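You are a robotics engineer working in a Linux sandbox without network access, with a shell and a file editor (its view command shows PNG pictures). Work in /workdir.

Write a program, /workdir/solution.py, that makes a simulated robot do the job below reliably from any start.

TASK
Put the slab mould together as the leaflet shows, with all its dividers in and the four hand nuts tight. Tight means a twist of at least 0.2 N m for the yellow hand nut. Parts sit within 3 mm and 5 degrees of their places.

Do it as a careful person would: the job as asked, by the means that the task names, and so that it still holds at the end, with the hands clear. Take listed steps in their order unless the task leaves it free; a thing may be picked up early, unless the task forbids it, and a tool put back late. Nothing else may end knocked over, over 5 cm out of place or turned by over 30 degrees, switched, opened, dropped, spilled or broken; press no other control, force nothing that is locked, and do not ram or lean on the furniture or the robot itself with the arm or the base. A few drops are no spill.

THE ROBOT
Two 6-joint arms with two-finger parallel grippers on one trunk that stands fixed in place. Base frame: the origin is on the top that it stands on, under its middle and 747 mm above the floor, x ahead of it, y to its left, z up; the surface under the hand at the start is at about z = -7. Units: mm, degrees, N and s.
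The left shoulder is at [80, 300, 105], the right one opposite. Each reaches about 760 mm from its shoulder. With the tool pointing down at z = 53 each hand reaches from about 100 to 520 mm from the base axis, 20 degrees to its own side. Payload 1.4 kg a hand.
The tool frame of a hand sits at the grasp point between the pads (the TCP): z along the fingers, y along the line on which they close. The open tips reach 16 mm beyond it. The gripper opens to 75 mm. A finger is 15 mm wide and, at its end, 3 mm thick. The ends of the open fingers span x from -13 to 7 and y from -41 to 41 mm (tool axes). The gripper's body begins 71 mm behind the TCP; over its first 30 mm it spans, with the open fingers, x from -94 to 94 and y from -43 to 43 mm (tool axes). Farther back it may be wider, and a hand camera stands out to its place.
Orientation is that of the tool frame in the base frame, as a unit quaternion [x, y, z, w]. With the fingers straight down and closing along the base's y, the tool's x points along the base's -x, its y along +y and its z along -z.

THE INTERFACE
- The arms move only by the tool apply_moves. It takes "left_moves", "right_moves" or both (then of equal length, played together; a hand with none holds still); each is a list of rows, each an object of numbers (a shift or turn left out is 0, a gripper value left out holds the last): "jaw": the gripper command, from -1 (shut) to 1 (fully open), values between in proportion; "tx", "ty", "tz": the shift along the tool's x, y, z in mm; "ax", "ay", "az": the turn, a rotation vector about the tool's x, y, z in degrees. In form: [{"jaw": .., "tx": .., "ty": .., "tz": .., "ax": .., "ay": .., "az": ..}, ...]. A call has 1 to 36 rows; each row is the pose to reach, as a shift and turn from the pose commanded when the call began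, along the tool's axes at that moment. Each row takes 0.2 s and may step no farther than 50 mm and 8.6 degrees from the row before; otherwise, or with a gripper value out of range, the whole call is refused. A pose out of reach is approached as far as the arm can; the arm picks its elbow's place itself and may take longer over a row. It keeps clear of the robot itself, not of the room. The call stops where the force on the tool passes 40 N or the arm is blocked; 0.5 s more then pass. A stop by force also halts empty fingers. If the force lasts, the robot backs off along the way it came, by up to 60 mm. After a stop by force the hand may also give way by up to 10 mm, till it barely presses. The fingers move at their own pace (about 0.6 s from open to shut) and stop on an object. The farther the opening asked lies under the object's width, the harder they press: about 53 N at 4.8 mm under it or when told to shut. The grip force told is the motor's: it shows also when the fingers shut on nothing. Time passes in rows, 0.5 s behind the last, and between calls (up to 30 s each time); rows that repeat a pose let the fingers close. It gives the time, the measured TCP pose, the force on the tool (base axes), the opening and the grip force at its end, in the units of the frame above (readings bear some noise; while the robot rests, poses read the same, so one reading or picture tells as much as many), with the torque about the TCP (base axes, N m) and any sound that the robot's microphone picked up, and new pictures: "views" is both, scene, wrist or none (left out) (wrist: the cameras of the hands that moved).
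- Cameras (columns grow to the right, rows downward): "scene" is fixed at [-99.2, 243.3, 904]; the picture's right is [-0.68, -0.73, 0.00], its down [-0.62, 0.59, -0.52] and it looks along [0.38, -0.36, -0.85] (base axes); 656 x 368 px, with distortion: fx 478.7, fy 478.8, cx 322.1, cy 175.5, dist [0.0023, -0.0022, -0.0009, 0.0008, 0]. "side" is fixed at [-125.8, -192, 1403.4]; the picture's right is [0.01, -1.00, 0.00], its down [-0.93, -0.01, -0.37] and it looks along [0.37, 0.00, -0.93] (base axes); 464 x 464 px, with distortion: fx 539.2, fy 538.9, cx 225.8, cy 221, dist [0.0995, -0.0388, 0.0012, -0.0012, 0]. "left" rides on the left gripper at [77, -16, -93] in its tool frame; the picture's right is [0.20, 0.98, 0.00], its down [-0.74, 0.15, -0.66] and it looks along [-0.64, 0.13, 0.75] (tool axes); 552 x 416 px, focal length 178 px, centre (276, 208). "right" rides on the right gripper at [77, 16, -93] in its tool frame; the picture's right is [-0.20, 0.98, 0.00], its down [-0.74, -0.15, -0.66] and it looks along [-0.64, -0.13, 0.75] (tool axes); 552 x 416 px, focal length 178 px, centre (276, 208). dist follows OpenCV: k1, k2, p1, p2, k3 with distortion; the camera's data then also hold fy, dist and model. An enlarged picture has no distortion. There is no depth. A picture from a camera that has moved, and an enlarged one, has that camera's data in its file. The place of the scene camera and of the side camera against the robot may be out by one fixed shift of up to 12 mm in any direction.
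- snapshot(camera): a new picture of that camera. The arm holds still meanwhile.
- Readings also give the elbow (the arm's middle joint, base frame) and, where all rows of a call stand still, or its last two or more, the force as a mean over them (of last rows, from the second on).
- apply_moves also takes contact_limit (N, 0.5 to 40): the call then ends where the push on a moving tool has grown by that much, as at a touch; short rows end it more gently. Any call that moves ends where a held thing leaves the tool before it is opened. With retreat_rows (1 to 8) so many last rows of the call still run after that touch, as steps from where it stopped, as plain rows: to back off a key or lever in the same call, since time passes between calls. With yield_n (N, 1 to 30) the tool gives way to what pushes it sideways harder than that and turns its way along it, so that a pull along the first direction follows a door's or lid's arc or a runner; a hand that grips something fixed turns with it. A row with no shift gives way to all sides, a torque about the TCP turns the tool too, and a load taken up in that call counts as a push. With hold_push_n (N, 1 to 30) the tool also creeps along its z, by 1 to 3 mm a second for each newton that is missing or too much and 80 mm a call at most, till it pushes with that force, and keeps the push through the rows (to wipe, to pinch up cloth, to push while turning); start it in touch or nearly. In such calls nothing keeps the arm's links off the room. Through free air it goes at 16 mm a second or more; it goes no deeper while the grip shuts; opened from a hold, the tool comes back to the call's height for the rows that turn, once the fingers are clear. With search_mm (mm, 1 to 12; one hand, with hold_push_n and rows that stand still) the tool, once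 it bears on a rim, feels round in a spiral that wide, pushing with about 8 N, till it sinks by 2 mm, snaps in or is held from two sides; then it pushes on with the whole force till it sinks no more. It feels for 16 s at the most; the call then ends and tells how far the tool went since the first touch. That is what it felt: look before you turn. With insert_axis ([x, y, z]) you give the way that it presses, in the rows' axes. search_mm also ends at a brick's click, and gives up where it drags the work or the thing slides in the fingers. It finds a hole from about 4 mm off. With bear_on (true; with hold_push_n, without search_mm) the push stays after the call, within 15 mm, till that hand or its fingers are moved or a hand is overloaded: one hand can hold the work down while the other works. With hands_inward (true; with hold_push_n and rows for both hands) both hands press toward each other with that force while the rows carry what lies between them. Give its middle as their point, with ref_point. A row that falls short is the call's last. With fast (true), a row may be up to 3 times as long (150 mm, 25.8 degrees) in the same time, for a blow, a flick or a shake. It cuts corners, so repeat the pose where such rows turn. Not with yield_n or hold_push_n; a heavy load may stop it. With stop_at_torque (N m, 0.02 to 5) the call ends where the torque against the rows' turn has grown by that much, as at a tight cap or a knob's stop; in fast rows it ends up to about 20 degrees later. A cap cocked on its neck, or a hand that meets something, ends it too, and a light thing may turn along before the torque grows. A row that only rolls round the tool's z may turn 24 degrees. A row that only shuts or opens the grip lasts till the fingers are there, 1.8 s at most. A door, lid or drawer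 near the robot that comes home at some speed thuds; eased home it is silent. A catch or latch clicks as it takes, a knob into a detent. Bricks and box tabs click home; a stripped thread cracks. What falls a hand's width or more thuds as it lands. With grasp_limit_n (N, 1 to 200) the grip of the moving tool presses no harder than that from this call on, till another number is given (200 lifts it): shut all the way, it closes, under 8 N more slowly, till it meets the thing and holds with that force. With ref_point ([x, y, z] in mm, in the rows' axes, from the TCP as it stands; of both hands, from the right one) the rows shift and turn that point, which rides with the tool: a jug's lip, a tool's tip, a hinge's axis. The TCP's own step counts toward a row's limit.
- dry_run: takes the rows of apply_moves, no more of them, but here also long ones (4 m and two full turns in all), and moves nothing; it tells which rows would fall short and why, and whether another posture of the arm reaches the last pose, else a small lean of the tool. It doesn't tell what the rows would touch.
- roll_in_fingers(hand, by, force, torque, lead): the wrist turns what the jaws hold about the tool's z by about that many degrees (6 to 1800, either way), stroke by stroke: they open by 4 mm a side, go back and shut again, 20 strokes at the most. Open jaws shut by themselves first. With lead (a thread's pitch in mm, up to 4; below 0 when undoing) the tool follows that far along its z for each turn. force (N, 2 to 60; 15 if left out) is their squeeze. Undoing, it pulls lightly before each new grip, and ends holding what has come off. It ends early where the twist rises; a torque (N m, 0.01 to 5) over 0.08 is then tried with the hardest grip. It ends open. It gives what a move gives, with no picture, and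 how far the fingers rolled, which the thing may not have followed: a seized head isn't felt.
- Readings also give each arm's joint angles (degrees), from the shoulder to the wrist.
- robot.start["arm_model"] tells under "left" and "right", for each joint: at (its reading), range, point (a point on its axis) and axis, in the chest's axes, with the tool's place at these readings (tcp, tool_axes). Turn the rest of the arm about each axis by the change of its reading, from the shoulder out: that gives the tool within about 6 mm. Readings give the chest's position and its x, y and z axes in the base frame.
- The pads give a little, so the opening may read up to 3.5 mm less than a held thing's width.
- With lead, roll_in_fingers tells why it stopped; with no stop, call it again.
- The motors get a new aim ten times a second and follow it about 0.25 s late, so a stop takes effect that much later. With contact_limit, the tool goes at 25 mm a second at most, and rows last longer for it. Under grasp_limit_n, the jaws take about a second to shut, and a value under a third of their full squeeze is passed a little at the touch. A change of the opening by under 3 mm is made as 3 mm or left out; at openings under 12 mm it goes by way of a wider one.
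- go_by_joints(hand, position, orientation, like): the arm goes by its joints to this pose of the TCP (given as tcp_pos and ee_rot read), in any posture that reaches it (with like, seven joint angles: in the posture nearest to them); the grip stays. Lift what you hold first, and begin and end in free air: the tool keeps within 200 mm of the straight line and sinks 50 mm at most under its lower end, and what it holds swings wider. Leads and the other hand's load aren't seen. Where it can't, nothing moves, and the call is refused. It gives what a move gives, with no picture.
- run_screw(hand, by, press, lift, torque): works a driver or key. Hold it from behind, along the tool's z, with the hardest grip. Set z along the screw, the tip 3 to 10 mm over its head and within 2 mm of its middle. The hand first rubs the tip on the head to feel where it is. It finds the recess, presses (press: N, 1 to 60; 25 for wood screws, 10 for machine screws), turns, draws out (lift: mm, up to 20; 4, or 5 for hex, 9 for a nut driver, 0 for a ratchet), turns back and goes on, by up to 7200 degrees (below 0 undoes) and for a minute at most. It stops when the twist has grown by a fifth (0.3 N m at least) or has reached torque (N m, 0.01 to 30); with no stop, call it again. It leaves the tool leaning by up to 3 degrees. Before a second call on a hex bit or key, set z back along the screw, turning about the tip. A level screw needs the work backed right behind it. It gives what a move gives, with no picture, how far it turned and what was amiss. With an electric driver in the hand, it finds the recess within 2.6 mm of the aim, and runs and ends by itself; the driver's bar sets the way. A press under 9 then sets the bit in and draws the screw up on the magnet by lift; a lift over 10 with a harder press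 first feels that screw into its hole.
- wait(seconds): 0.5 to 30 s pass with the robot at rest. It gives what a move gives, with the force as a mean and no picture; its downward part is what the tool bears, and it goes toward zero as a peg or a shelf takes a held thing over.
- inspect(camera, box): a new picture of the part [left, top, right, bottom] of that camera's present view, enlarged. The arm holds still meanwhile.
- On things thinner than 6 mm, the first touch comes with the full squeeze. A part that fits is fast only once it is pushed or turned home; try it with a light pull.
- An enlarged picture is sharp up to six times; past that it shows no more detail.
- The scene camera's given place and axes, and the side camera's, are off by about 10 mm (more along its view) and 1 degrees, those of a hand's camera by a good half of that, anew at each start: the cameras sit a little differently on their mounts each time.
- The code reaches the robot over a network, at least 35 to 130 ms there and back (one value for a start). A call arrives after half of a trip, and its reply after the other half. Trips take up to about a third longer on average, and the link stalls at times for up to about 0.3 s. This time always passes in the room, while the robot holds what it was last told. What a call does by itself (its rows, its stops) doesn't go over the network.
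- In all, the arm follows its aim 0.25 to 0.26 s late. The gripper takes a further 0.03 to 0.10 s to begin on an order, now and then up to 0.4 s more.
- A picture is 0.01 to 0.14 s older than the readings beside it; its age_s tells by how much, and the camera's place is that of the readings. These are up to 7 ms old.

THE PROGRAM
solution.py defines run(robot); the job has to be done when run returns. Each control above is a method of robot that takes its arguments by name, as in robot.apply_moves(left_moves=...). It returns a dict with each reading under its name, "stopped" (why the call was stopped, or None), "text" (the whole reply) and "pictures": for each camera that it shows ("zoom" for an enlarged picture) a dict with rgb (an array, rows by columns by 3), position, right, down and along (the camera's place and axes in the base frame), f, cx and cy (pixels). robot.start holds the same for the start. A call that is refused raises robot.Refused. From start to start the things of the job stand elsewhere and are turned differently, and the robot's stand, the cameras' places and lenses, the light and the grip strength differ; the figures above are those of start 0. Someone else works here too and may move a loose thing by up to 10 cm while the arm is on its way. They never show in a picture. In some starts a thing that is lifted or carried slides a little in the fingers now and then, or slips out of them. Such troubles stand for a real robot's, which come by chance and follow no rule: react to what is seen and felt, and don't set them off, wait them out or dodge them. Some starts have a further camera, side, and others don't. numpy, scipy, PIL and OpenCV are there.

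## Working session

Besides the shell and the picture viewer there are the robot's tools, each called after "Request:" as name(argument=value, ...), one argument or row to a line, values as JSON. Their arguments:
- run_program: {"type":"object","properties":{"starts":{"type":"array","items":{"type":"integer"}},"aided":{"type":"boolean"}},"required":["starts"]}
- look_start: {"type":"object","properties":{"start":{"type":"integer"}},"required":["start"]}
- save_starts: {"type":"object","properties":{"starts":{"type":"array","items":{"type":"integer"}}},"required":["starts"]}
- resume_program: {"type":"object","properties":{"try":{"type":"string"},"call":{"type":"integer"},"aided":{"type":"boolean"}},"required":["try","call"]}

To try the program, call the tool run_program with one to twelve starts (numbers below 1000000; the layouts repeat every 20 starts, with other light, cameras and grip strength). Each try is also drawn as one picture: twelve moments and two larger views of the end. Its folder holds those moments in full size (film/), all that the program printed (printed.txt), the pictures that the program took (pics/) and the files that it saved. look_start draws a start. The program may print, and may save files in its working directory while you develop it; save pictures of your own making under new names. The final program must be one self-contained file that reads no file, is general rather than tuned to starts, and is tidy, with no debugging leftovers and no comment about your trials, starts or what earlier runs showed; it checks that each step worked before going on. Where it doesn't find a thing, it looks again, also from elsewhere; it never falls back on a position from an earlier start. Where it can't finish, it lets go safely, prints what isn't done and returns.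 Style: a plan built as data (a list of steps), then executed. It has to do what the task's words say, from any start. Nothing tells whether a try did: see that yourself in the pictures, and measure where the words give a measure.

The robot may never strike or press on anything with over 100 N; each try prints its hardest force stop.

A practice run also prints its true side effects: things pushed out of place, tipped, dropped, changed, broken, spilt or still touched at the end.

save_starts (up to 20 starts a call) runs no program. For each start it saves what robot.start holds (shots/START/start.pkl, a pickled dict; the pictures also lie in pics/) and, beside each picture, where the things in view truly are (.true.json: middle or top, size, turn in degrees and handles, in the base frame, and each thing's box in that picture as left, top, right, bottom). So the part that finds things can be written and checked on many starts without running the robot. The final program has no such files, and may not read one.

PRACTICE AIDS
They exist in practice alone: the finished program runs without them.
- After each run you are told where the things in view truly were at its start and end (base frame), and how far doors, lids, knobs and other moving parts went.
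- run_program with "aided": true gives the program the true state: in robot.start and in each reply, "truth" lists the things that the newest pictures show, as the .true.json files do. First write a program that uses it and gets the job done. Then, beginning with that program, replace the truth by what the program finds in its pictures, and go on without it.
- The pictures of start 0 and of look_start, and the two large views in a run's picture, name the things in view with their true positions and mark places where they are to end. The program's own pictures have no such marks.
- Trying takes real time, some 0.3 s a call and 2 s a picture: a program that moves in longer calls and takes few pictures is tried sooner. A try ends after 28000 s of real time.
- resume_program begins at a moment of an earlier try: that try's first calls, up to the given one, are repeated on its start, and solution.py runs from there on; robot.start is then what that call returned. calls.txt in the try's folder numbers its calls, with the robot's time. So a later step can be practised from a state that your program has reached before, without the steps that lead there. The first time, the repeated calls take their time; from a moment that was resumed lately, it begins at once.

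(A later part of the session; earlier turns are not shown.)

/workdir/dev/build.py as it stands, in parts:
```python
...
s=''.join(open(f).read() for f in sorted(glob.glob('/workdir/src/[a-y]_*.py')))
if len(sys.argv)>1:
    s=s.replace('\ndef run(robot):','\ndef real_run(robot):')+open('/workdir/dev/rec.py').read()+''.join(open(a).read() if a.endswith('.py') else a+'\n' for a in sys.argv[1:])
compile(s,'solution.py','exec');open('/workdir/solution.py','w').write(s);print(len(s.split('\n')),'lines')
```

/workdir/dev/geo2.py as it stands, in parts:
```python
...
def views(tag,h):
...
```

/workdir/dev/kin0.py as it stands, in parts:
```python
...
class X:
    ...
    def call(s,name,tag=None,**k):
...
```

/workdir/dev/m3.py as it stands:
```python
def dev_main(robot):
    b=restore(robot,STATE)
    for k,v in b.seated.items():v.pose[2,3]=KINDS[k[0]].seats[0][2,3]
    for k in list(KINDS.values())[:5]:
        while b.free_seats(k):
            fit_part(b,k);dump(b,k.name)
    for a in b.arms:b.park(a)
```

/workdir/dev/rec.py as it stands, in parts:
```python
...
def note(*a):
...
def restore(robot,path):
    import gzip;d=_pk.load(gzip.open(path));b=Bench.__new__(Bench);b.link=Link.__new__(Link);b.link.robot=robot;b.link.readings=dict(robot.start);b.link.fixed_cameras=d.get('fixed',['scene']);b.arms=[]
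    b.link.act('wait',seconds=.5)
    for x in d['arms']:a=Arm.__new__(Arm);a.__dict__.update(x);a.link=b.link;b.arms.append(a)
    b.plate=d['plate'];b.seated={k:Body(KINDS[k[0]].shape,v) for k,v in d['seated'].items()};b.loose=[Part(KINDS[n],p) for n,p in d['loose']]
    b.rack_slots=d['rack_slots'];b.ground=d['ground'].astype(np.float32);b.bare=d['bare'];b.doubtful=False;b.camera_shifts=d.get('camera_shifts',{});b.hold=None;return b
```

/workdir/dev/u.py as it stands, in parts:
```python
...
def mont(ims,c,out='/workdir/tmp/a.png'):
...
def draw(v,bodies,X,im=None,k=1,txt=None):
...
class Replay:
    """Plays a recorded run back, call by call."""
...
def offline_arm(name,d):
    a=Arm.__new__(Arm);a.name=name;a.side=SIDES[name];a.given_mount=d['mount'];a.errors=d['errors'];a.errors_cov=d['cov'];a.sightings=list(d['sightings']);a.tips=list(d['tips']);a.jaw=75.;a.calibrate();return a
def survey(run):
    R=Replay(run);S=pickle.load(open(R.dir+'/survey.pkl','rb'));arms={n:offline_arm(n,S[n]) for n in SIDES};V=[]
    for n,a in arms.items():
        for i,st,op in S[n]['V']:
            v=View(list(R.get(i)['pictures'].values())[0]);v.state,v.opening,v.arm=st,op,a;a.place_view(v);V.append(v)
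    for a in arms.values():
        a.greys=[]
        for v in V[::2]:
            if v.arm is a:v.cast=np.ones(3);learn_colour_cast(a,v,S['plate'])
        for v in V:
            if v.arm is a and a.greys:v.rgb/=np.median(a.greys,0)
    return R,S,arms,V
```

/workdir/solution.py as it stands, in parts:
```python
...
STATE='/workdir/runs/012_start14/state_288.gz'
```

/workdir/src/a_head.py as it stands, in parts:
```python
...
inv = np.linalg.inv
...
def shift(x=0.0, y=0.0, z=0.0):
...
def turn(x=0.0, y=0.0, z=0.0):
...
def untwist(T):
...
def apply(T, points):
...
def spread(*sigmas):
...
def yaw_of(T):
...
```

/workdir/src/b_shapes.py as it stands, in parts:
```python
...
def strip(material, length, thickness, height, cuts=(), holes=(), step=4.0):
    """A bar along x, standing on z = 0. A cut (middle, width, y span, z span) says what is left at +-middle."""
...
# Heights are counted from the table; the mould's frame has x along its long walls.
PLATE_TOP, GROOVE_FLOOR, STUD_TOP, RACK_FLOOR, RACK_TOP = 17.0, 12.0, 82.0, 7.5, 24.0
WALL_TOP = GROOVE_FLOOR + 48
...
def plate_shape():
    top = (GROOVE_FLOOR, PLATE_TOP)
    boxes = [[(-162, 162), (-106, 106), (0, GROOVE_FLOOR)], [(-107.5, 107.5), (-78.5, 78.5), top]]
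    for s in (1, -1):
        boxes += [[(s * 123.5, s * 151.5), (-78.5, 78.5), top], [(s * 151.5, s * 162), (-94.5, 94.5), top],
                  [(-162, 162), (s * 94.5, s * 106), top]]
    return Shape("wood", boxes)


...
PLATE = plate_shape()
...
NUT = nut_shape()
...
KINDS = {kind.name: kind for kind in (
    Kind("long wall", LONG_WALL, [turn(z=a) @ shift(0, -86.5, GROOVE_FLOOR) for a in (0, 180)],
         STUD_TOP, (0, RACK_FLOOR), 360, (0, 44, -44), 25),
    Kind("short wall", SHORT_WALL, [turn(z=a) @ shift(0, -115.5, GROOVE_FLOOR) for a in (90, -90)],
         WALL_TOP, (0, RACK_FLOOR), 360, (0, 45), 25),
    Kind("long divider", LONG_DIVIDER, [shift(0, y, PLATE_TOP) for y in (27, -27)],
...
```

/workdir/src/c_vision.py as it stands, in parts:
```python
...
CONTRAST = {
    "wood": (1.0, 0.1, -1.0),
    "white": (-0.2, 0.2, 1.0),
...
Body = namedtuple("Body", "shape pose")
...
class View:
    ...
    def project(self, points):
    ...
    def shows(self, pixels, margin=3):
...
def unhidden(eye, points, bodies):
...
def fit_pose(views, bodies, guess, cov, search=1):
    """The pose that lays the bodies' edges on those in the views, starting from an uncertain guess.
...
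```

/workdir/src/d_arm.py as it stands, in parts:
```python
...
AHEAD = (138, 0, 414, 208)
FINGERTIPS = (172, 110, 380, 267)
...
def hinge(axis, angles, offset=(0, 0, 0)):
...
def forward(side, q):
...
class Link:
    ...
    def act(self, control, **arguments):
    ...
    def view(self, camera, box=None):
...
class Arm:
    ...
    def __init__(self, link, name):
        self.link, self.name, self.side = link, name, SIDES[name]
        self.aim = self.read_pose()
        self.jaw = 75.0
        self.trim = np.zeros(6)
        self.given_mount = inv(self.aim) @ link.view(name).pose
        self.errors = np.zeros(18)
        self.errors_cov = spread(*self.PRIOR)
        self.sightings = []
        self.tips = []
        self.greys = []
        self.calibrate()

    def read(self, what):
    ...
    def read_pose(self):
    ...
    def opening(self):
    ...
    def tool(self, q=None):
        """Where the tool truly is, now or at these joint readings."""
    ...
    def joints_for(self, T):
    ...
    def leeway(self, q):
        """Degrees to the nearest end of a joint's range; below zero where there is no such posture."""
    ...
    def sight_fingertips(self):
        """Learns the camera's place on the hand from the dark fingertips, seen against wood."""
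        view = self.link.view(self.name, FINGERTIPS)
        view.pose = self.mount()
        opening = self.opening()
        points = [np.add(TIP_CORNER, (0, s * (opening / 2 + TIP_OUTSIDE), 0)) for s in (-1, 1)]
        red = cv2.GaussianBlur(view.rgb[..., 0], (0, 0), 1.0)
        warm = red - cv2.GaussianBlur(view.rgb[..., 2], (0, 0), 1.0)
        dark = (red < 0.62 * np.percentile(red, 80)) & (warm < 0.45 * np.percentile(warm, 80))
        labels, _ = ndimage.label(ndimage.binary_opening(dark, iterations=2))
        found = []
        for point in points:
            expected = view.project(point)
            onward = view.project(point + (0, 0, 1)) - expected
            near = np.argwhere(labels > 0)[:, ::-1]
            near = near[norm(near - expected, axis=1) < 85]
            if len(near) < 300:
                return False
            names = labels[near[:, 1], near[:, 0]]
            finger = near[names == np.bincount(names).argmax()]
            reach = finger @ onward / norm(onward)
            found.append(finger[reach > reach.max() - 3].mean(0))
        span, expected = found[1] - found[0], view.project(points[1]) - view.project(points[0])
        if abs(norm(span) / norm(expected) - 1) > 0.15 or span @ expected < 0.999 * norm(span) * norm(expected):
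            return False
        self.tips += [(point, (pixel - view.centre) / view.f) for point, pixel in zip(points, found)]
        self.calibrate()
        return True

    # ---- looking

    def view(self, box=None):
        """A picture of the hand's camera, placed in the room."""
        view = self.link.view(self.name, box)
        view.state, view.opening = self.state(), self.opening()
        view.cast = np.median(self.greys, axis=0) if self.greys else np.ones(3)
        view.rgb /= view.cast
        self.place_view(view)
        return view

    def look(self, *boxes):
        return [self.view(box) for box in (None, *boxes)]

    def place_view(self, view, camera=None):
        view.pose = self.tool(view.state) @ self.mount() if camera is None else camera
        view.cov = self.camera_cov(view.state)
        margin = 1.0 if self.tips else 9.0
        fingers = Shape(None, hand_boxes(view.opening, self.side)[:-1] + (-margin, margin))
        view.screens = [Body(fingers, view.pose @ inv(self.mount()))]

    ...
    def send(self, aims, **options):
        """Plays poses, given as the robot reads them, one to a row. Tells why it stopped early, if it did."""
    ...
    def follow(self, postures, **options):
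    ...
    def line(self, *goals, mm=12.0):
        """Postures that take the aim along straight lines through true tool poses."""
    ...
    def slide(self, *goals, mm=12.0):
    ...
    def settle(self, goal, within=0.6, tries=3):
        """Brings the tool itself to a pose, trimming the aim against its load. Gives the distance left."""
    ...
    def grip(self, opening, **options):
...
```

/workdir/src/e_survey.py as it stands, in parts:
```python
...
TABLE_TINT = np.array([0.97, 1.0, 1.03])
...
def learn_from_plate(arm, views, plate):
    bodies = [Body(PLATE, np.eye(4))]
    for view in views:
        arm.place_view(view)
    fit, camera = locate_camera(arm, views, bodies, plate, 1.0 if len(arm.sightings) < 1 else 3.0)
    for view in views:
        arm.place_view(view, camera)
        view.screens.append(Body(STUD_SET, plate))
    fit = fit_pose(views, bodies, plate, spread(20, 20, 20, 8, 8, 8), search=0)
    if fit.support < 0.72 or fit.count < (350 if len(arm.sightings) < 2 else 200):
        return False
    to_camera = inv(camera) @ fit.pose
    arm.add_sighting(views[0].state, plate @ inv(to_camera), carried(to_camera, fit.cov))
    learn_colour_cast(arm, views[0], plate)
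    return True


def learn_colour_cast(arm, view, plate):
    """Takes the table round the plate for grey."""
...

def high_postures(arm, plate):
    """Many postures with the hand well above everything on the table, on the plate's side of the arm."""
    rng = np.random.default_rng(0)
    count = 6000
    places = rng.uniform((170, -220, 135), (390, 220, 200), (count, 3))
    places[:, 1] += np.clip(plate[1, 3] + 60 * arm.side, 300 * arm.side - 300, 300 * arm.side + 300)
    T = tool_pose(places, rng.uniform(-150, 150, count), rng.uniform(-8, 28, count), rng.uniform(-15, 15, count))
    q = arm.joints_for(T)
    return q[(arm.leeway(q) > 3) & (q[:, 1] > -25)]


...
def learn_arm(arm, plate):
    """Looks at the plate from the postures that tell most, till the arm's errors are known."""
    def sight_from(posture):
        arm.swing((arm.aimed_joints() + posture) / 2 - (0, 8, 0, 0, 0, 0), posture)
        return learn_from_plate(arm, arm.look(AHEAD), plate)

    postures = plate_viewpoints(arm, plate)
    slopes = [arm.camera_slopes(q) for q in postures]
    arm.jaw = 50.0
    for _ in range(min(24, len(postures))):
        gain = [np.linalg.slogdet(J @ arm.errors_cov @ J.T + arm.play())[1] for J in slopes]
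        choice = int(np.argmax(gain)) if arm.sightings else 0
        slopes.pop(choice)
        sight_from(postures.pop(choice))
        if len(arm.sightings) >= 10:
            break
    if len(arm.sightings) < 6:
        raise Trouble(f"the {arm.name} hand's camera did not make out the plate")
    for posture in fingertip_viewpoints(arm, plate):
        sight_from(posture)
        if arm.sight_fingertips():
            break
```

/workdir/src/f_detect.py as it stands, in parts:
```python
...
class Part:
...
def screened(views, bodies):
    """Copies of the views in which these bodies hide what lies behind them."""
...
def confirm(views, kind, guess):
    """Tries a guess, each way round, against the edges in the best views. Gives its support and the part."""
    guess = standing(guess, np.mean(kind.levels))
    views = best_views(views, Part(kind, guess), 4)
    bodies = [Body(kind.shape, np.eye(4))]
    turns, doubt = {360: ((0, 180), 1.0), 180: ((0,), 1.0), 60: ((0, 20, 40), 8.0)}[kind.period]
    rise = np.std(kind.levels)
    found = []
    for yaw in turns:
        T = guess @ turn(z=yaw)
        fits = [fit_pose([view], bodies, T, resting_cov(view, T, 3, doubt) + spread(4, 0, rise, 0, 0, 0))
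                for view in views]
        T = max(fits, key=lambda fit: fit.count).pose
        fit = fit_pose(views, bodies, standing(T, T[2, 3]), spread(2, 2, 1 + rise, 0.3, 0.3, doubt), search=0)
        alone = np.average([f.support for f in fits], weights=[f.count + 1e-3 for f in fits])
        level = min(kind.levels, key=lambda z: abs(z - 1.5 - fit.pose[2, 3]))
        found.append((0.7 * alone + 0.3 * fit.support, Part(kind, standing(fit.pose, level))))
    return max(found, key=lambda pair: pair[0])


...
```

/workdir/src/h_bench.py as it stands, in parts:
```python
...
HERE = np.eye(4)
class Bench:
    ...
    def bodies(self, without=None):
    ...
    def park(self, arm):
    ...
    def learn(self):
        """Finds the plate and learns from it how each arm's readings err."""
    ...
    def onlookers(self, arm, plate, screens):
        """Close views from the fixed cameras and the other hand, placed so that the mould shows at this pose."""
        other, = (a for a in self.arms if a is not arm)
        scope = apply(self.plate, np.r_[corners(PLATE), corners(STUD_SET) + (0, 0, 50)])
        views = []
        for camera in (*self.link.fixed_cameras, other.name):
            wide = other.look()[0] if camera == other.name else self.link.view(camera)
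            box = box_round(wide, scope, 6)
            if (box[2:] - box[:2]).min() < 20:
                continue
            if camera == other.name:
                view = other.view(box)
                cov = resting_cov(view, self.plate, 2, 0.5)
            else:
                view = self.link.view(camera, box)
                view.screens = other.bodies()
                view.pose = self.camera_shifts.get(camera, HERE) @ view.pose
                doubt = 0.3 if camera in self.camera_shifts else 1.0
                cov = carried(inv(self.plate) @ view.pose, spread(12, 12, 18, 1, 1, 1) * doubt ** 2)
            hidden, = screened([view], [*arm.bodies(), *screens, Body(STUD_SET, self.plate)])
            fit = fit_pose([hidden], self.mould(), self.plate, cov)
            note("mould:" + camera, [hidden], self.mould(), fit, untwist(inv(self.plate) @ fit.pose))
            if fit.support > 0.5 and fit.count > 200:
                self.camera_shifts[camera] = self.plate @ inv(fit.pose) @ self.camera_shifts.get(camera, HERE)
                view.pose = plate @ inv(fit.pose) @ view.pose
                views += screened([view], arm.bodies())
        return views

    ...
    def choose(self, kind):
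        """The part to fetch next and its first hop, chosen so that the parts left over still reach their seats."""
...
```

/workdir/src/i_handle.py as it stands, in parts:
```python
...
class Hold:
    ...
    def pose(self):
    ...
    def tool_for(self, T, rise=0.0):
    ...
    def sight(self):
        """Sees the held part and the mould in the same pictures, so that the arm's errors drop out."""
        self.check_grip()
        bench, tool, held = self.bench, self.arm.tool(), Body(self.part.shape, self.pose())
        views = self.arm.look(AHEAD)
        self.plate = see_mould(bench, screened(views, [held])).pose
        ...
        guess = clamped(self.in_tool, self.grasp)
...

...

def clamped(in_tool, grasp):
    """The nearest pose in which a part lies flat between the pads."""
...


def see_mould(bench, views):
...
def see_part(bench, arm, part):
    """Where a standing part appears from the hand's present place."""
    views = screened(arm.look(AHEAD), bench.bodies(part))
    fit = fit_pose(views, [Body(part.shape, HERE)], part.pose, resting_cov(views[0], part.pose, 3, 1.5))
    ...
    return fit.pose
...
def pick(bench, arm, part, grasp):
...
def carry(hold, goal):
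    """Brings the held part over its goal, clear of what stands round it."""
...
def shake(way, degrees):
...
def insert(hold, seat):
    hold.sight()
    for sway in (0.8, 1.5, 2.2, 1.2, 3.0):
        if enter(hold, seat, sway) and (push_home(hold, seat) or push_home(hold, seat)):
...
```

View /workdir/tmp/a.png

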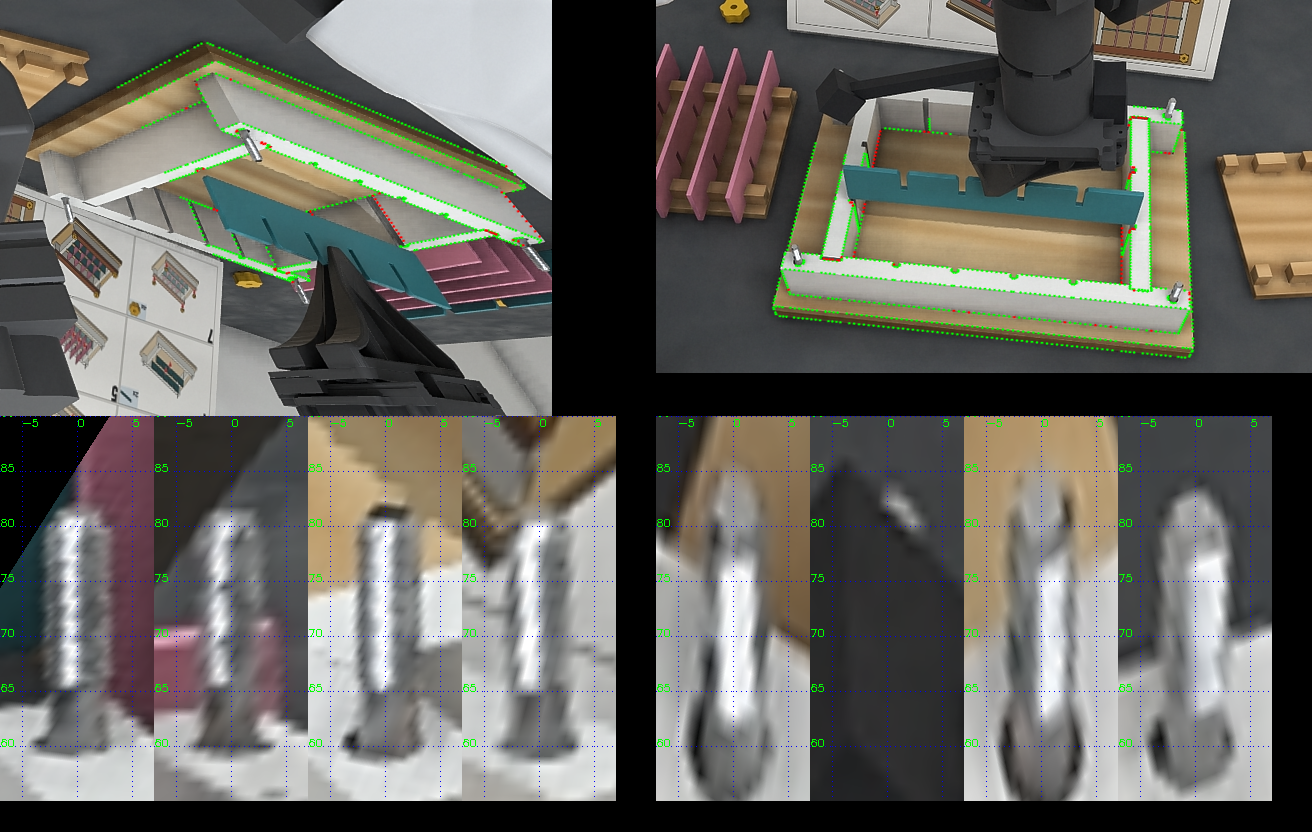

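```bash
cd /workdir && cat > dev/ed.py <<'EOF'
def sub(f,a,b,n=1):
    f='/workdir/'+f;s=open(f).read();assert a in s,(f,a);open(f,'w').write(s.replace(a,b) if n==0 else s.replace(a,b,n))
def cut(f,a,b,new):
    f='/workdir/'+f;s=open(f).read();i=s.index(a);j=s.index(b,i+1) if b else len(s);open(f,'w').write(s[:i]+new+s[j:])
EOF
python3 - <<'EOF'
exec(open('/workdir/dev/ed.py').read())
sub('src/b_shapes.py','17.0, 12.0, 82.0, 7.5, 24.0','20.0, 12.0, 81.0, 8.0, 24.0')
sub('src/b_shapes.py','(-106, 106), (0, GROOVE_FLOOR)]','(-106, 106), (3, GROOVE_FLOOR)]')
sub('src/f_detect.py','abs(z - 1.5 - fit.pose[2, 3])','abs(z - fit.pose[2, 3])')
sub('src/i_handle.py','(0.8, 1.5, 2.2, 1.2, 3.0)','(0.7, 0.7, 1.2, 0.4, 1.2, 0.7, 1.8)')
sub('src/h_bench.py','''                view = other.view(box)
''','''                view, = screened([other.view(box)], other.bodies()[:2])
''')
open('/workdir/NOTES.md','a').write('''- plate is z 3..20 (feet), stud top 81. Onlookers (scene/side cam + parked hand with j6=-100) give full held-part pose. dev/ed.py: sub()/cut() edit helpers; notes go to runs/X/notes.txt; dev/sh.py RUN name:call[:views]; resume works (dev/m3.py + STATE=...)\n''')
EOF
rm tmp/bench_*; python3 dev/build.py dev/m2.py
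```

```text
1728 lines
```

Request:
run_program(
  starts=[14,18,4,0],
)

```text
start 14: the program ran to its end; ended at 812 s after 793 calls; force stops 0; side effects: none; picture: runs/014_start14/film.png
truly, at the start (base frame, mm): long mould wall middle [382.0, -276.0, 24.0], turned 15.0 degrees; short mould wall middle [361.0, -194.0, 24.0], turned 15.0 degrees; long mould wall middle [432.0, -219.0, 24.0], turned -165.0 degrees; short mould wall middle [350.0, -154.0, 24.0], turned 15.0 degrees; long divider middle [321.0, 445.0, 20.0], turned 7.0 degrees; long divider middle [325.0, 413.0, 20.0], turned 7.0 degrees; short divider middle [328.0, 381.0, 20.0], turned 7.0 degrees; short divider middle [332.0, 350.0, 20.0], turned 7.0 degrees; short divider middle [336.0, 318.0, 20.0], turned 7.0 degrees; short divider middle [339.0, 286.0, 20.0], turned 7.0 degrees; clamp bar middle [462.0, -438.0, -2.0], turned 179.0 degrees; clamp bar middle [462.0, -353.0, -2.0], turned -3.0 degrees; yellow hand nut middle [328.0, 531.0, -1.0], turned 177.0 degrees; yellow hand nut middle [164.0, 345.0, -1.0], turned -91.0 degrees; yellow hand nut middle [125.0, 492.0, -1.0], turned 13.0 degrees; yellow hand nut middle [502.0, 368.0, -1.0], turned -167.0 degrees
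truly, at the end (base frame, mm): long mould wall middle [392.0, 75.0, 28.0], turned 95.0 degrees; short mould wall middle [315.0, -48.0, 28.0], turned 5.0 degrees; long mould wall middle [220.0, 60.0, 28.0], turned -85.0 degrees; short mould wall middle [295.0, 183.0, 28.0], turned -175.0 degrees; long divider middle [279.0, 65.0, 32.0], turned -85.0 degrees; long divider middle [332.0, 70.0, 32.0], turned -85.0 degrees; short divider middle [307.0, 46.0, 32.0], turned 5.0 degrees; short divider middle [300.0, 133.0, 32.0], turned 5.0 degrees; short divider middle [312.0, 2.0, 32.0], turned 5.0 degrees; short divider middle [304.0, 89.0, 32.0], turned 5.0 degrees; clamp bar middle [392.0, 76.0, 58.0], turned -85.0 degrees; clamp bar middle [219.0, 61.0, 58.0], turned 95.0 degrees; yellow hand nut middle [328.0, 531.0, -1.0], turned 177.0 degrees; yellow hand nut middle [164.0, 345.0, -1.0], turned -91.0 degrees; yellow hand nut middle [125.0, 492.0, -1.0], turned 13.0 degrees; yellow hand nut middle [502.0, 368.0, -1.0], turned -167.0 degrees
['long wall', 'long wall', 'short wall', 'short wall', 'long divider', 'long divider', 'short divider', 'short divider', 'short divider', 'short divider', 'clamp bar', 'clamp bar', 'hand nut', 'hand nut', 'hand nut', 'hand nut']
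real s 1033 cpu 50 calls 793

start 18: the program ran to its end; ended at 819 s after 783 calls; force stops 0; side effects: none; picture: runs/014_start18/film.png
truly, at the start (base frame, mm): long mould wall middle [359.0, -90.0, 27.0], turned -2.0 degrees; short mould wall middle [425.0, 63.0, 19.0], turned 176.0 degrees; long mould wall middle [361.0, -48.0, 27.0], turned -2.0 degrees; short mould wall middle [364.0, 36.0, 27.0], turned -2.0 degrees; long divider middle [390.0, 669.0, 22.0], turned -14.0 degrees; long divider middle [382.0, 638.0, 22.0], turned -14.0 degrees; short divider middle [374.0, 607.0, 22.0], turned -14.0 degrees; short divider middle [367.0, 576.0, 22.0], turned -14.0 degrees; short divider middle [359.0, 545.0, 22.0], turned -14.0 degrees; short divider middle [351.0, 514.0, 22.0], turned -14.0 degrees; clamp bar middle [367.0, -145.0, 1.0], turned -2.0 degrees; clamp bar middle [419.0, -287.0, 1.0], turned -163.0 degrees; yellow hand nut middle [115.0, 582.0, 1.0], turned -60.0 degrees; yellow hand nut middle [488.0, 434.0, 1.0], turned 11.0 degrees; yellow hand nut middle [432.0, 770.0, 1.0], turned -159.0 degrees; yellow hand nut middle [519.0, 496.0, 1.0], turned -17.0 degrees
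truly, at the end (base frame, mm): long mould wall middle [242.0, 259.0, 31.0], turned -92.0 degrees; short mould wall middle [333.0, 370.0, 31.0], turned 178.0 degrees; long mould wall middle [415.0, 251.0, 31.0], turned 88.0 degrees; short mould wall middle [324.0, 139.0, 31.0], turned -2.0 degrees; long divider middle [355.0, 253.0, 34.0], turned -93.0 degrees; long divider middle [301.0, 256.0, 34.0], turned -93.0 degrees; short divider middle [331.0, 320.0, 34.0], turned -3.0 degrees; short divider middle [327.0, 232.0, 34.0], turned -2.0 degrees; short divider middle [329.0, 277.0, 34.0], turned -3.0 degrees; short divider middle [326.0, 189.0, 34.0], turned -2.0 degrees; clamp bar middle [416.0, 251.0, 61.0], turned -92.0 degrees; clamp bar middle [242.0, 259.0, 61.0], turned -92.0 degrees; yellow hand nut middle [115.0, 582.0, 1.0], turned -60.0 degrees; yellow hand nut middle [488.0, 434.0, 1.0], turned 11.0 degrees; yellow hand nut middle [432.0, 770.0, 1.0], turned -159.0 degrees; yellow hand nut middle [519.0, 496.0, 1.0], turned -17.0 degrees
['long wall', 'long wall', 'short wall', 'short wall', 'long divider', 'long divider', 'short divider', 'short divider', 'short divider', 'short divider', 'clamp bar', 'clamp bar', 'hand nut', 'hand nut', 'hand nut', 'hand nut']
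real s 1018 cpu 51 calls 783

start 4: the program ran to its end; ended at 127 s after 115 calls; force stops 0; side effects: none; picture: runs/014_start4/film.png
truly, at the start (base frame, mm): long mould wall middle [468.0, -534.0, 21.0], turned -180.0 degrees; short mould wall middle [384.0, -316.0, 29.0], turned 6.0 degrees; long mould wall middle [495.0, -183.0, 21.0], turned 93.0 degrees; short mould wall middle [379.0, -274.0, 29.0], turned 6.0 degrees; long divider middle [385.0, 296.0, 24.0], turned -1.0 degrees; long divider middle [384.0, 264.0, 24.0], turned -1.0 degrees; short divider middle [384.0, 232.0, 24.0], turned -1.0 degrees; short divider middle [384.0, 200.0, 24.0], turned -1.0 degrees; short divider middle [383.0, 168.0, 24.0], turned -1.0 degrees; short divider middle [383.0, 136.0, 24.0], turned -1.0 degrees; clamp bar middle [435.0, -479.0, 3.0], turned 2.0 degrees; clamp bar middle [410.0, -587.0, 3.0], turned 5.0 degrees; yellow hand nut middle [426.0, 377.0, 3.0], turned 164.0 degrees; yellow hand nut middle [313.0, 425.0, 3.0], turned 71.0 degrees; yellow hand nut middle [508.0, 154.0, 3.0], turned -81.0 degrees; yellow hand nut middle [485.0, 343.0, 3.0], turned -86.0 degrees
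truly, at the end (base frame, mm): long mould wall middle [468.0, -534.0, 21.0], turned -180.0 degrees; short mould wall middle [384.0, -316.0, 29.0], turned 6.0 degrees; long mould wall middle [495.0, -183.0, 21.0], turned 93.0 degrees; short mould wall middle [379.0, -274.0, 29.0], turned 6.0 degrees; long divider middle [385.0, 296.0, 24.0], turned -1.0 degrees; long divider middle [384.0, 264.0, 24.0], turned -1.0 degrees; short divider middle [384.0, 232.0, 24.0], turned -1.0 degrees; short divider middle [384.0, 200.0, 24.0], turned -1.0 degrees; short divider middle [383.0, 168.0, 24.0], turned -1.0 degrees; short divider middle [383.0, 136.0, 24.0], turned -1.0 degrees; clamp bar middle [435.0, -479.0, 3.0], turned 2.0 degrees; clamp bar middle [410.0, -587.0, 3.0], turned 5.0 degrees; yellow hand nut middle [426.0, 377.0, 3.0], turned 164.0 degrees; yellow hand nut middle [313.0, 425.0, 3.0], turned 71.0 degrees; yellow hand nut middle [508.0, 154.0, 3.0], turned -81.0 degrees; slab mould base middle [341.0, -68.0, 37.0], turned -88.0 degrees
Traceback (most recent call last):
  File "solution.py", line 1692, in run
    try: dev_main(REC)
         ~~~~~~~~^^^^^
  File "solution.py", line 1723, in dev_main
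    b=Bench(robot);b.learn();b.survey();print([p.kind.name for p in b.loose]);dump(b,'surveyed')
                   ~~~~~~~^^
  File "solution.py", line 1372, in learn
    learn_arm(arm, self.plate)
    ~~~~~~~~~^^^^^^^^^^^^^^^^^
  File "solution.py", line 913, in learn_arm
    raise Trouble(f"the {arm.name} hand's camera did not make out the plate")
<run_path>.Trouble: the right hand's camera did not make out the plate
real s 88 cpu 8 calls 115

start 0: the program ran to its end; ended at 874 s after 872 calls; force stops 0; side effects: none; picture: runs/014_start0/film.png
truly, at the start (base frame, mm): long mould wall middle [295.0, -516.0, 25.0], turned -8.0 degrees; short mould wall middle [307.0, -432.0, 25.0], turned -8.0 degrees; long mould wall middle [301.0, -474.0, 25.0], turned -8.0 degrees; short mould wall middle [462.0, -169.0, 17.0], turned -88.0 degrees; long divider middle [352.0, 179.0, 21.0], turned -1.0 degrees; long divider middle [352.0, 147.0, 21.0], turned -1.0 degrees; short divider middle [352.0, 115.0, 21.0], turned -1.0 degrees; short divider middle [351.0, 83.0, 21.0], turned -1.0 degrees; short divider middle [351.0, 51.0, 21.0], turned -1.0 degrees; short divider middle [351.0, 19.0, 21.0], turned -1.0 degrees; clamp bar middle [344.0, -581.0, -1.0], turned -3.0 degrees; clamp bar middle [309.0, -671.0, -1.0], turned 168.0 degrees; yellow hand nut middle [656.0, 122.0, 0.0], turned 48.0 degrees; yellow hand nut middle [534.0, 135.0, 0.0], turned -132.0 degrees; yellow hand nut middle [102.0, 86.0, 0.0], turned 29.0 degrees; yellow hand nut middle [166.0, 179.0, 0.0], turned -8.0 degrees
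truly, at the end (base frame, mm): long mould wall middle [207.0, -177.0, 29.0], turned -92.0 degrees; short mould wall middle [291.0, -295.0, 29.0], turned -2.0 degrees; long mould wall middle [380.0, -182.0, 29.0], turned 88.0 degrees; short mould wall middle [299.0, -64.0, 29.0], turned 178.0 degrees; long divider middle [268.0, -179.0, 33.0], turned -92.0 degrees; long divider middle [321.0, -180.0, 33.0], turned -92.0 degrees; short divider middle [297.0, -114.0, 33.0], turned -2.0 degrees; short divider middle [295.0, -158.0, 33.0], turned -2.0 degrees; short divider middle [293.0, -246.0, 33.0], turned -2.0 degrees; short divider middle [294.0, -202.0, 33.0], turned -2.0 degrees; clamp bar middle [381.0, -182.0, 59.0], turned 88.0 degrees; clamp bar middle [207.0, -176.0, 59.0], turned -92.0 degrees; yellow hand nut middle [656.0, 122.0, 0.0], turned 48.0 degrees; yellow hand nut middle [534.0, 135.0, 0.0], turned -132.0 degrees; yellow hand nut middle [102.0, 86.0, 0.0], turned 29.0 degrees; yellow hand nut middle [166.0, 179.0, 0.0], turned -8.0 degrees
['long wall', 'long wall', 'short wall', 'short wall', 'long divider', 'long divider', 'short divider', 'short divider', 'short divider', 'short divider', 'clamp bar', 'clamp bar', 'hand nut', 'hand nut', 'hand nut', 'hand nut']
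real s 1147 cpu 54 calls 872
```

```bash
cd /workdir && cat > dev/sm.py <<'EOF'
import sys,glob,re
for run in sys.argv[1:]:
  for d in sorted(glob.glob(f'/workdir/runs/{run}*')):
    print(d.split('/')[-1]);o=''
    for l in open(d+'/notes.txt'):
        w=l.split()
        if w[1]=='hop':o+=f"\n {w[0]} {w[2][0]}{w[3][0]} {w[4][0]}"+('(stop)' if 'None' in l else '')
        elif w[1]=='part':o+=f" p{w[3]}"
        elif w[1]=='held':
            v=[float(x) for x in re.findall(r'\[(.*?)\]',l)[-1].split()];h=f"h{w[3]}({v[0]:.1f},{v[2]:.1f},{v[4]:.1f})"
        elif w[1]=='lined':o+=' '+h
        elif w[1]=='at':
            v=[float(x) for x in re.findall(r'\[(.*?)\]',l)[0].split()];o+=f" M({v[2]:.0f},{v[5]:.0f})"
        elif w[1]=='end':
            v=[float(x) for x in re.findall(r'\[(.*?)\]',l)[0].split()];o+=f" E({v[0]:.1f},{v[1]:.1f},{v[4]:.1f}|{v[2]:.1f},{v[5]:.1f}){h[1:5]}"
        elif w[1] in('#','!'):o+=' '+l.strip()[:150]
    print(o[1:])
EOF
python3 dev/sm.py 014; cat > dev/t.py <<'EOF'
exec(open('/workdir/dev/u.py').read())
R=Replay('014_start4');ims=[]
_l=learn_from_plate
def learn_from_plate(arm,views,plate):
    r=_l(arm,views,plate);print(arm.name,R.i,r,arm.errors[6:12])
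    if arm.name=='right' and len(ims)<6:ims.append(draw(views[0],[Body(PLATE,HERE)],plate,txt=str(r)))
    return r
try:b=Bench(R);b.learn()
except Exception as e:print(e)
mont(ims,3)
EOF
python3 dev/t.py | tail -26
```

```text
014_start0
 140 lw r p0.96 h0.90(0.0,1.3,-0.2) M(-7,-7) E(-0.5,-0.2,-0.9|0.1,0.2)0.88
 192 lw r(stop) p0.98
 206 lw l p0.97 h0.91(0.0,0.6,-0.3) M(-9,-9) E(-0.6,0.2,0.3|2.6,0.1)0.91 E(-0.8,-0.1,0.1|2.7,0.2)0.90 h0.86(0.1,-0.1,-0.3) M(-6,-6) E(-0.8,0.4,0.1|1.2,0.2)0.89
 300 sw r p1.00 h0.79(-0.8,0.5,-0.1) M(-9,-9) E(1.1,-0.4,-0.0|1.0,-0.9)0.92
 352 sw r p0.99 h0.82(-0.9,0.7,0.0) M(-6,-6) E(-0.9,0.0,-0.6|-0.4,0.9)0.96
 402 ld l p0.83 h0.75(-0.2,-1.4,0.8) M(-6,-7) E(-0.1,0.2,1.3|2.8,0.4)0.76 E(0.4,0.5,1.4|2.6,0.4)0.71 h0.75(-0.1,-2.0,1.0) M(0,-6) h0.72(-0.4,-1.6,0.6) M(-10,-9) E(-1.5,0.4,-0.3|0.2,1.0)0.70
 510 ld l p0.88 h0.77(0.0,-3.8,0.8) M(-7,-7) E(0.5,1.0,0.2|2.8,0.6)0.72 E(1.1,0.4,0.5|1.1,0.5)0.76
 569 sd r p0.95 h0.78(0.7,-1.8,0.9) M(-5,-6) E(1.3,0.4,0.1|0.7,-0.6)0.91
 620 sd r p0.92 h0.81(-0.7,-0.7,0.4) M(-7,-8) E(1.2,0.6,-0.0|0.5,-0.2)0.88
 671 sd r p0.89 h0.78(0.9,-3.2,0.2) M(-8,-8) E(1.0,0.4,0.3|-0.2,0.1)0.95
 721 sd l p0.97 h0.81(-2.5,-1.4,-0.9) M(-10,-9) E(0.8,0.2,-0.4|-0.4,-0.5)0.84
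 772 cb r p0.98 h0.94(-2.1,-0.1,-0.1) M(-8,-8) E(0.2,-0.1,-0.0|0.8,0.4)0.90
 822 cb r p0.97 h0.90(-0.8,1.1,-0.1) M(-8,-7) E(-0.8,-0.1,0.4|-0.8,0.4)0.90
014_start14
 140 lw r p0.97 h0.90(-0.0,1.4,-0.1) M(-8,-9) E(0.5,0.8,0.4|1.4,0.8)0.91
 193 lw r p0.97 h0.95(0.8,0.3,0.0) M(-11,-10) E(0.6,0.4,-0.6|1.6,0.2)0.91
 244 sw r p0.99 h0.87(0.7,-0.1,0.1) M(-7,-6) E(0.4,0.1,-0.1|0.3,0.0)0.95
 294 sw r(stop) p0.98
 309 sw l p0.82 h0.69(-1.4,-1.2,-0.1) M(-8,-7) E(-0.3,-0.6,-0.4|-0.5,-0.4)0.92
 361 ld l p0.84 h0.79(0.3,-0.5,0.2) M(-2,-3) h0.77(0.2,-0.4,0.1) M(-6,-6) E(-1.0,-0.1,0.1|0.4,0.2)0.75
 429 ld l p0.82 h0.72(0.5,-0.2,-0.0) M(-8,-8) E(-0.9,-0.9,-0.6|0.2,0.3)0.71
 477 sd l p0.96 h0.69(1.1,-0.2,-0.9) M(-8,-7) E(0.9,-0.8,-0.2|-0.2,-0.4)0.94
 527 sd l p0.84 h0.76(0.7,-0.6,-0.3) M(1,-2) h0.73(0.6,-0.5,-0.4) M(-7,-7) E(1.2,-0.7,-0.3|0.3,-0.5)0.93
 597 sd l p0.95 h0.83(0.1,-0.7,0.3) M(-8,-8) E(-0.7,-0.3,0.7|0.5,0.0)0.84
 645 sd l p0.95 h0.82(-1.1,-1.5,0.1) M(-9,-9) E(1.0,0.0,0.3|1.3,-0.2)0.87
 696 cb r p0.98 h0.85(-1.0,1.9,-0.1) M(-7,-8) E(-0.7,0.3,-0.2|-0.5,0.7)0.90
 745 cb r p0.94 h0.83(-1.3,1.4,0.3) M(-12,-11) E(-0.5,0.3,0.5|1.3,0.3)0.81
014_start18
 156 lw l p0.94 h0.91(-0.8,0.4,0.2) M(-7,-7) E(-0.5,-0.5,-0.2|0.4,0.7)0.92
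 209 lw l p0.93 h0.94(-0.1,-1.3,0.0) M(-7,-6) E(0.1,0.8,-0.2|0.0,0.9)0.88
 262 sw l p0.95 h0.71(-0.6,0.0,0.1) M(-8,-8) E(0.8,-0.7,-0.2|-0.3,-0.1)0.91
 312 sw l p0.97 h0.70(0.4,0.9,0.1) M(-8,-8) E(0.6,-0.1,-0.7|-0.2,-0.1)0.88
 363 ld l p0.80 h0.69(1.6,-2.5,0.5) M(-7,-7) E(0.3,0.8,0.7|-0.8,-0.7)0.60
 412 ld l p0.85 h0.65(3.2,-4.5,-0.0) M(-6,-5) E(-0.5,-0.4,-0.8|0.3,-0.8)0.66
 464 sd l p0.96 h0.77(-0.6,-0.4,-0.0) M(-6,-5) E(0.1,-0.1,-0.6|0.3,-0.2)0.92
 514 sd l p0.95 h0.72(0.7,-0.1,0.1) M(-4,-3) h0.74(0.7,-0.1,0.1) M(-9,-8) E(-1.1,-0.2,-0.6|-0.5,0.5)0.93
 582 sd l p0.98 h0.77(0.4,-0.5,0.1) M(-6,-5) E(1.1,0.5,0.5|-0.2,-0.2)0.97
 633 sd l p0.97 h0.71(-2.8,-0.5,0.3) M(-7,-6) E(-0.8,0.3,0.8|-0.3,0.2)0.97
 684 cb l p0.97 h0.93(1.0,0.4,0.4) M(-8,-8) E(0.1,-0.6,-0.6|0.9,1.0)0.86
 733 cb r p0.96 h0.88(-1.4,2.3,-0.6) M(-14,-12) E(1.0,-0.1,-0.3|0.5,0.7)0.87
014_start4

left 41 True [0.13 0.38 0.03 1.66 0.33 0.69]
right 46 True [-0.34  0.55 -0.29 -0.79 -0.1   0.82]
right 49 False [-0.34  0.55 -0.29 -0.79 -0.1   0.82]
right 52 False [-0.34  0.55 -0.29 -0.79 -0.1   0.82]
right 55 False [-0.34  0.55 -0.29 -0.79 -0.1   0.82]
right 58 False [-0.34  0.55 -0.29 -0.79 -0.1   0.82]
right 61 False [-0.34  0.55 -0.29 -0.79 -0.1   0.82]
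right 64 False [-0.34  0.55 -0.29 -0.79 -0.1   0.82]
right 67 False [-0.34  0.55 -0.29 -0.79 -0.1   0.82]
right 70 False [-0.34  0.55 -0.29 -0.79 -0.1   0.82]
right 73 False [-0.34  0.55 -0.29 -0.79 -0.1   0.82]
right 76 False [-0.34  0.55 -0.29 -0.79 -0.1   0.82]
right 79 False [-0.34  0.55 -0.29 -0.79 -0.1   0.82]
right 82 False [-0.34  0.55 -0.29 -0.79 -0.1   0.82]
right 85 False [-0.34  0.55 -0.29 -0.79 -0.1   0.82]
right 88 False [-0.34  0.55 -0.29 -0.79 -0.1   0.82]
right 91 False [-0.34  0.55 -0.29 -0.79 -0.1   0.82]
right 94 False [-0.34  0.55 -0.29 -0.79 -0.1   0.82]
right 97 False [-0.34  0.55 -0.29 -0.79 -0.1   0.82]
right 100 False [-0.34  0.55 -0.29 -0.79 -0.1   0.82]
right 103 False [-0.34  0.55 -0.29 -0.79 -0.1   0.82]
right 106 False [-0.34  0.55 -0.29 -0.79 -0.1   0.82]
right 109 False [-0.34  0.55 -0.29 -0.79 -0.1   0.82]
right 112 False [-0.34  0.55 -0.29 -0.79 -0.1   0.82]
right 115 False [-0.34  0.55 -0.29 -0.79 -0.1   0.82]
the right hand's camera did not make out the plate
```

View /workdir/tmp/a.png

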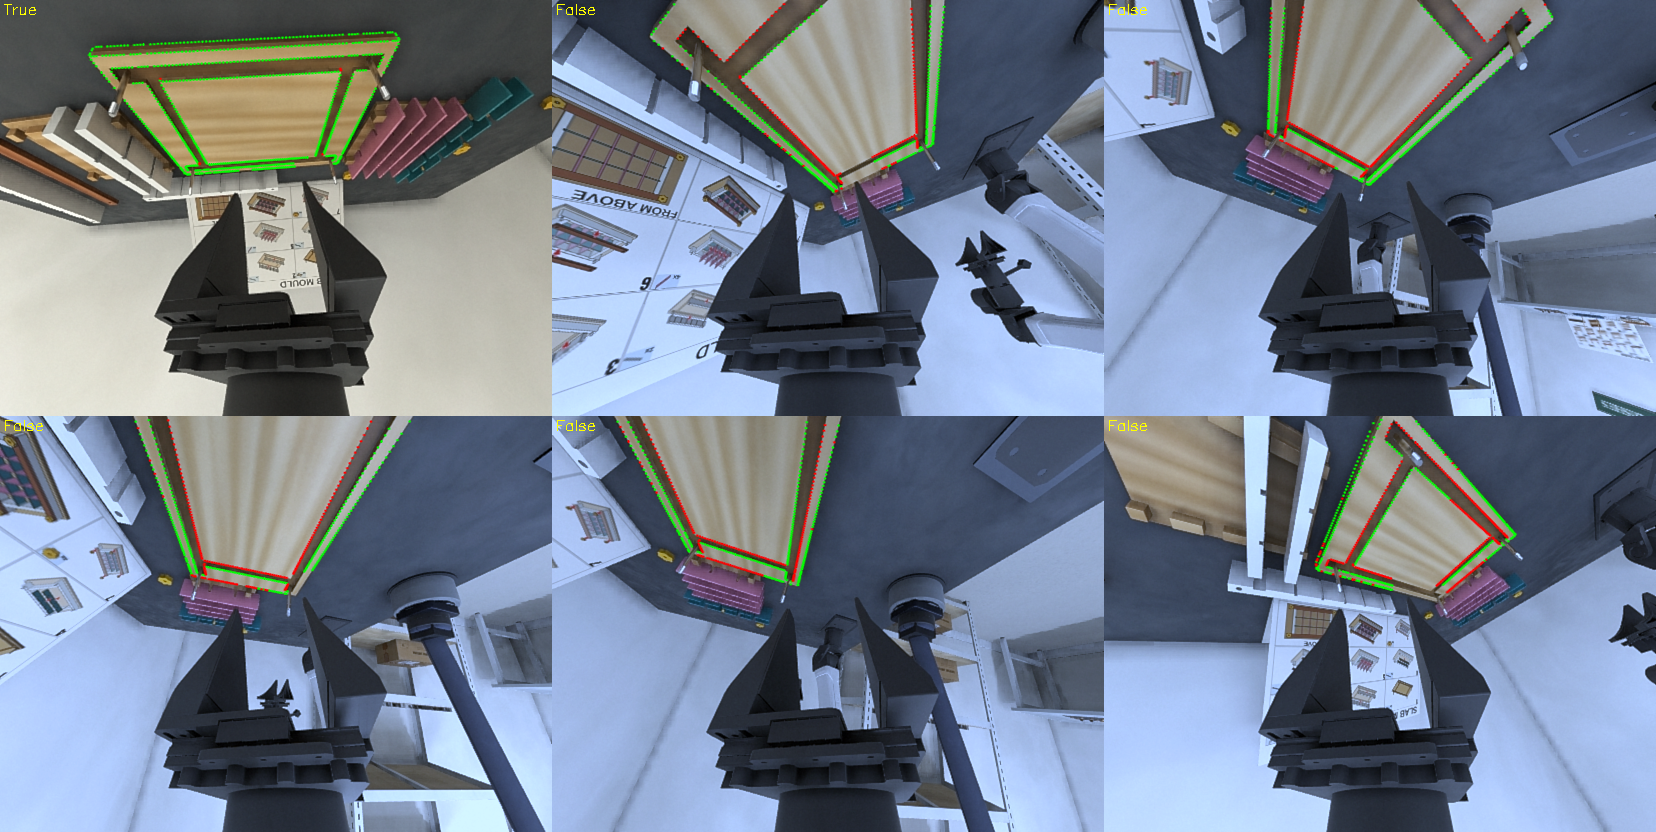

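```bash
cd /workdir && python3 - <<'EOF'
exec(open('/workdir/dev/ed.py').read())
sub('src/c_vision.py','"wood": (1.0, 0.1, -1.0)','"wood": (1.0, 0.0, -0.75)')
cut('src/e_survey.py','    learn_colour_cast(arm, views[0], plate)','def high_postures','''    return True


def colour_cast(views, plate):
    """A camera's tint, taking the table round the plate for grey."""
    ring = np.array([(x, y, 0) for x in range(-300, 301, 10) for y in range(-250, 251, 10)])
    ring = apply(plate, ring[(np.abs(ring[:, :2]) > PLATE.high[:2] + 15).any(1)])
    tints = [np.zeros((1, 3))]
    for view in views:
        pixels = view.project(ring)
        seen = view.shows(pixels) & unhidden(view.pose[:3, 3], ring, view.screens + [Body(PLATE, plate)])
        colours = view.colours(pixels)[seen]
        tints.append(np.log((colours[colours.max(1) < 150] + 1) / TABLE_TINT))
    tints = np.concatenate(tints)
    tints -= tints.mean(1, keepdims=True)
    usual = np.zeros(3)
    for width in (0.3, 0.15, 0.08, 0.05, 0.05):
        usual = np.average(tints, 0, np.exp(-np.square((tints - usual) / width).sum(1)) + 1e-12)
    return np.exp(usual)


''')
sub('src/e_survey.py','''        return learn_from_plate(arm, arm.look(AHEAD), plate)

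    postures =''','''        views = arm.look(AHEAD)
        if learn_from_plate(arm, views, plate):
            taken.append(views[0])

    taken = []
    postures =''')
sub('src/e_survey.py','''    for posture in fingertip_viewpoints''','''    arm.cast = colour_cast(taken, plate)
    for posture in fingertip_viewpoints''')
sub('src/d_arm.py','self.greys = []','self.cast = np.ones(3)')
sub('src/d_arm.py','''        view.cast = np.median(self.greys, axis=0) if self.greys else np.ones(3)
        view.rgb /= view.cast
''','''        view.rgb /= self.cast
''')
sub('src/d_arm.py','''        view = self.link.view(self.name, FINGERTIPS)
''','''        view = self.view(FINGERTIPS)
''')
sub('dev/rec.py',"a.link=b.link;","a.link=b.link;a.cast=x['cast'] if 'cast' in x else np.median(x['greys'],0);")
cut('dev/u.py',"    for a in arms.values():\n        a.greys","    return R,S","""    for a in arms.values():
        a.cast=colour_cast([v for v in V[::2] if v.arm is a],S['plate'])
        for v in V:
            if v.arm is a:v.rgb/=a.cast
""")
sub('dev/u.py',"a.sightings=list(d['sightings'])","a.sightings=[(s,shift(z=3)@c,w) for s,c,w in d['sightings']]")
sub('src/i_handle.py','views = self.arm.look(AHEAD)','views = self.arm.look(close_up(self.part))')
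sub('src/i_handle.py','screened(arm.look(AHEAD), bench','screened(arm.look(close_up(part)), bench')
sub('src/i_handle.py','def clamped(','''def close_up(part):
    return FINGERTIPS if part.shape is NUT else AHEAD


def clamped(''')
open('dev/m4.py','w').write('''def dev_main(robot):
    b=restore(robot,STATE);k=KINDS['hand nut']
    part,(hop,*_)=b.choose(k);arm=hop.arm
    note("hop", k.name, arm.name, untwist(hop.grasp @ turn(y=180)), hop.seat, hop.goal[:3, 3])
    hold=pick(b,arm,part,hop.grasp)
    yaws=np.arange(-180,180,5);S=b.plate@k.seats[hop.seat]
    q=arm.joints_for(S@hinge(2,yaws)@hop.grasp);ok=arm.leeway(q)>4;note('ok',yaws[ok],q[ok,5])
    y0=yaws[np.where(ok,q[:,5]*arm.side,-999).argmax()];seat=k.seats[hop.seat]@turn(z=y0)
    carry(hold,b.plate@seat);hold.sight()
    def st(tag):
        D=inv(hold.plate@seat)@hold.pose();note(tag,D[:3,3],'yaw',yaw_of(D),'ax',D[:2,2]*57,'F',arm.read('wrist_force'),'M',arm.read('moment'),arm.opening())
    arm.settle(hold.tool_for(hold.plate@seat,13),.8,2);hold.sight();st('lined')
    arm.settle(hold.tool_for(hold.plate@seat,10.5),.5,2);st('lined')
    way=arm.line(hold.tool_for(hold.plate@seat,3),mm=.5);arm.follow([*shake(way,.3),way[-1]]);st('down');hold.sight();st('down')
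    def stroke(a,c,z,step=8,**o):
        ys=np.linspace(a,c,int(abs(c-a)/step)+2)[1:]
        q=arm.joints_for(hold.plate@seat@hinge(2,ys,(0,0,z))@inv(hold.in_tool))+arm.trim
        return arm.send(forward(arm.side,q),**o)
    for a in range(0,-180,-30):
        stroke(a,a-30,3,stop_at_torque=.3);st('turn')
    hold.sight();st('turned')
    arm.slide(hold.tool_for(hold.plate@seat@turn(z=-180),12));arm.send([arm.aim]*3);st('pull')
    arm.slide(hold.tool_for(hold.plate@seat@turn(z=-180),6));arm.trim*=0
    for i in range(24):
        arm.grip(41);stroke(-180,0,1,20,fast=True);st('back')
        if i%3==0:
            p=Part(k,hold.plate@seat@shift(z=max(0,6-i*.5)));V=arm.look(FINGERTIPS);P=see_mould(b,V).pose
            f=fit_pose(V[::-1],[Body(NUT,HERE)],P@seat@shift(z=3),spread(.3,.3,3,1,1,8));note('nut',V,[Body(NUT,HERE)],f,untwist(inv(P@seat)@f.pose))
        arm.grip(0,grasp_limit_n=15);st('shut')
        r=stroke(0,-180,.5,stop_at_torque=.15);st('stroke')
        if r:break
    b.link.act('wait',seconds=1);st('rest')
    y=yaw_of(inv(hold.plate@seat)@hold.pose());y-=360*(y>20)
    arm.grip(41);V=arm.look(FINGERTIPS);P=see_mould(b,V).pose
    f=fit_pose(V[::-1],[Body(NUT,HERE)],P@seat@turn(z=y+5),spread(.3,.3,3,1,1,8));note('nut',V,[Body(NUT,HERE)],f,untwist(inv(P@seat)@f.pose))
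    a=-20-(-20-yaw_of(inv(P@seat)@f.pose))%60
    stroke(y,a,1);arm.grip(0,grasp_limit_n=200);st('firm')
    for i in range(8):
        stroke(a-2*i,a-2*i-2,1);b.link.act('wait',seconds=.5);st(f'tight {a-2*i-2:.1f}')
        if abs(arm.read('moment')[2])>.7:break
    arm.aim=arm.read_pose();arm.grip(41);arm.slide(shift(z=30)@arm.tool());b.park(arm)
''')
EOF
grep STATE runs/014_start{0,14,18}/notes.txt | grep clamp; python3 dev/build.py dev/m4.py "STATE='/workdir/runs/014_start14/state_792.gz'"
```

```text
runs/014_start0/notes.txt:822 === STATE clamp bar 827.4
runs/014_start0/notes.txt:871 === STATE clamp bar 870.5
runs/014_start14/notes.txt:745 === STATE clamp bar 764.9
runs/014_start14/notes.txt:792 === STATE clamp bar 805.8
runs/014_start18/notes.txt:733 === STATE clamp bar 764.4
runs/014_start18/notes.txt:782 === STATE clamp bar 811.4
1777 lines
```

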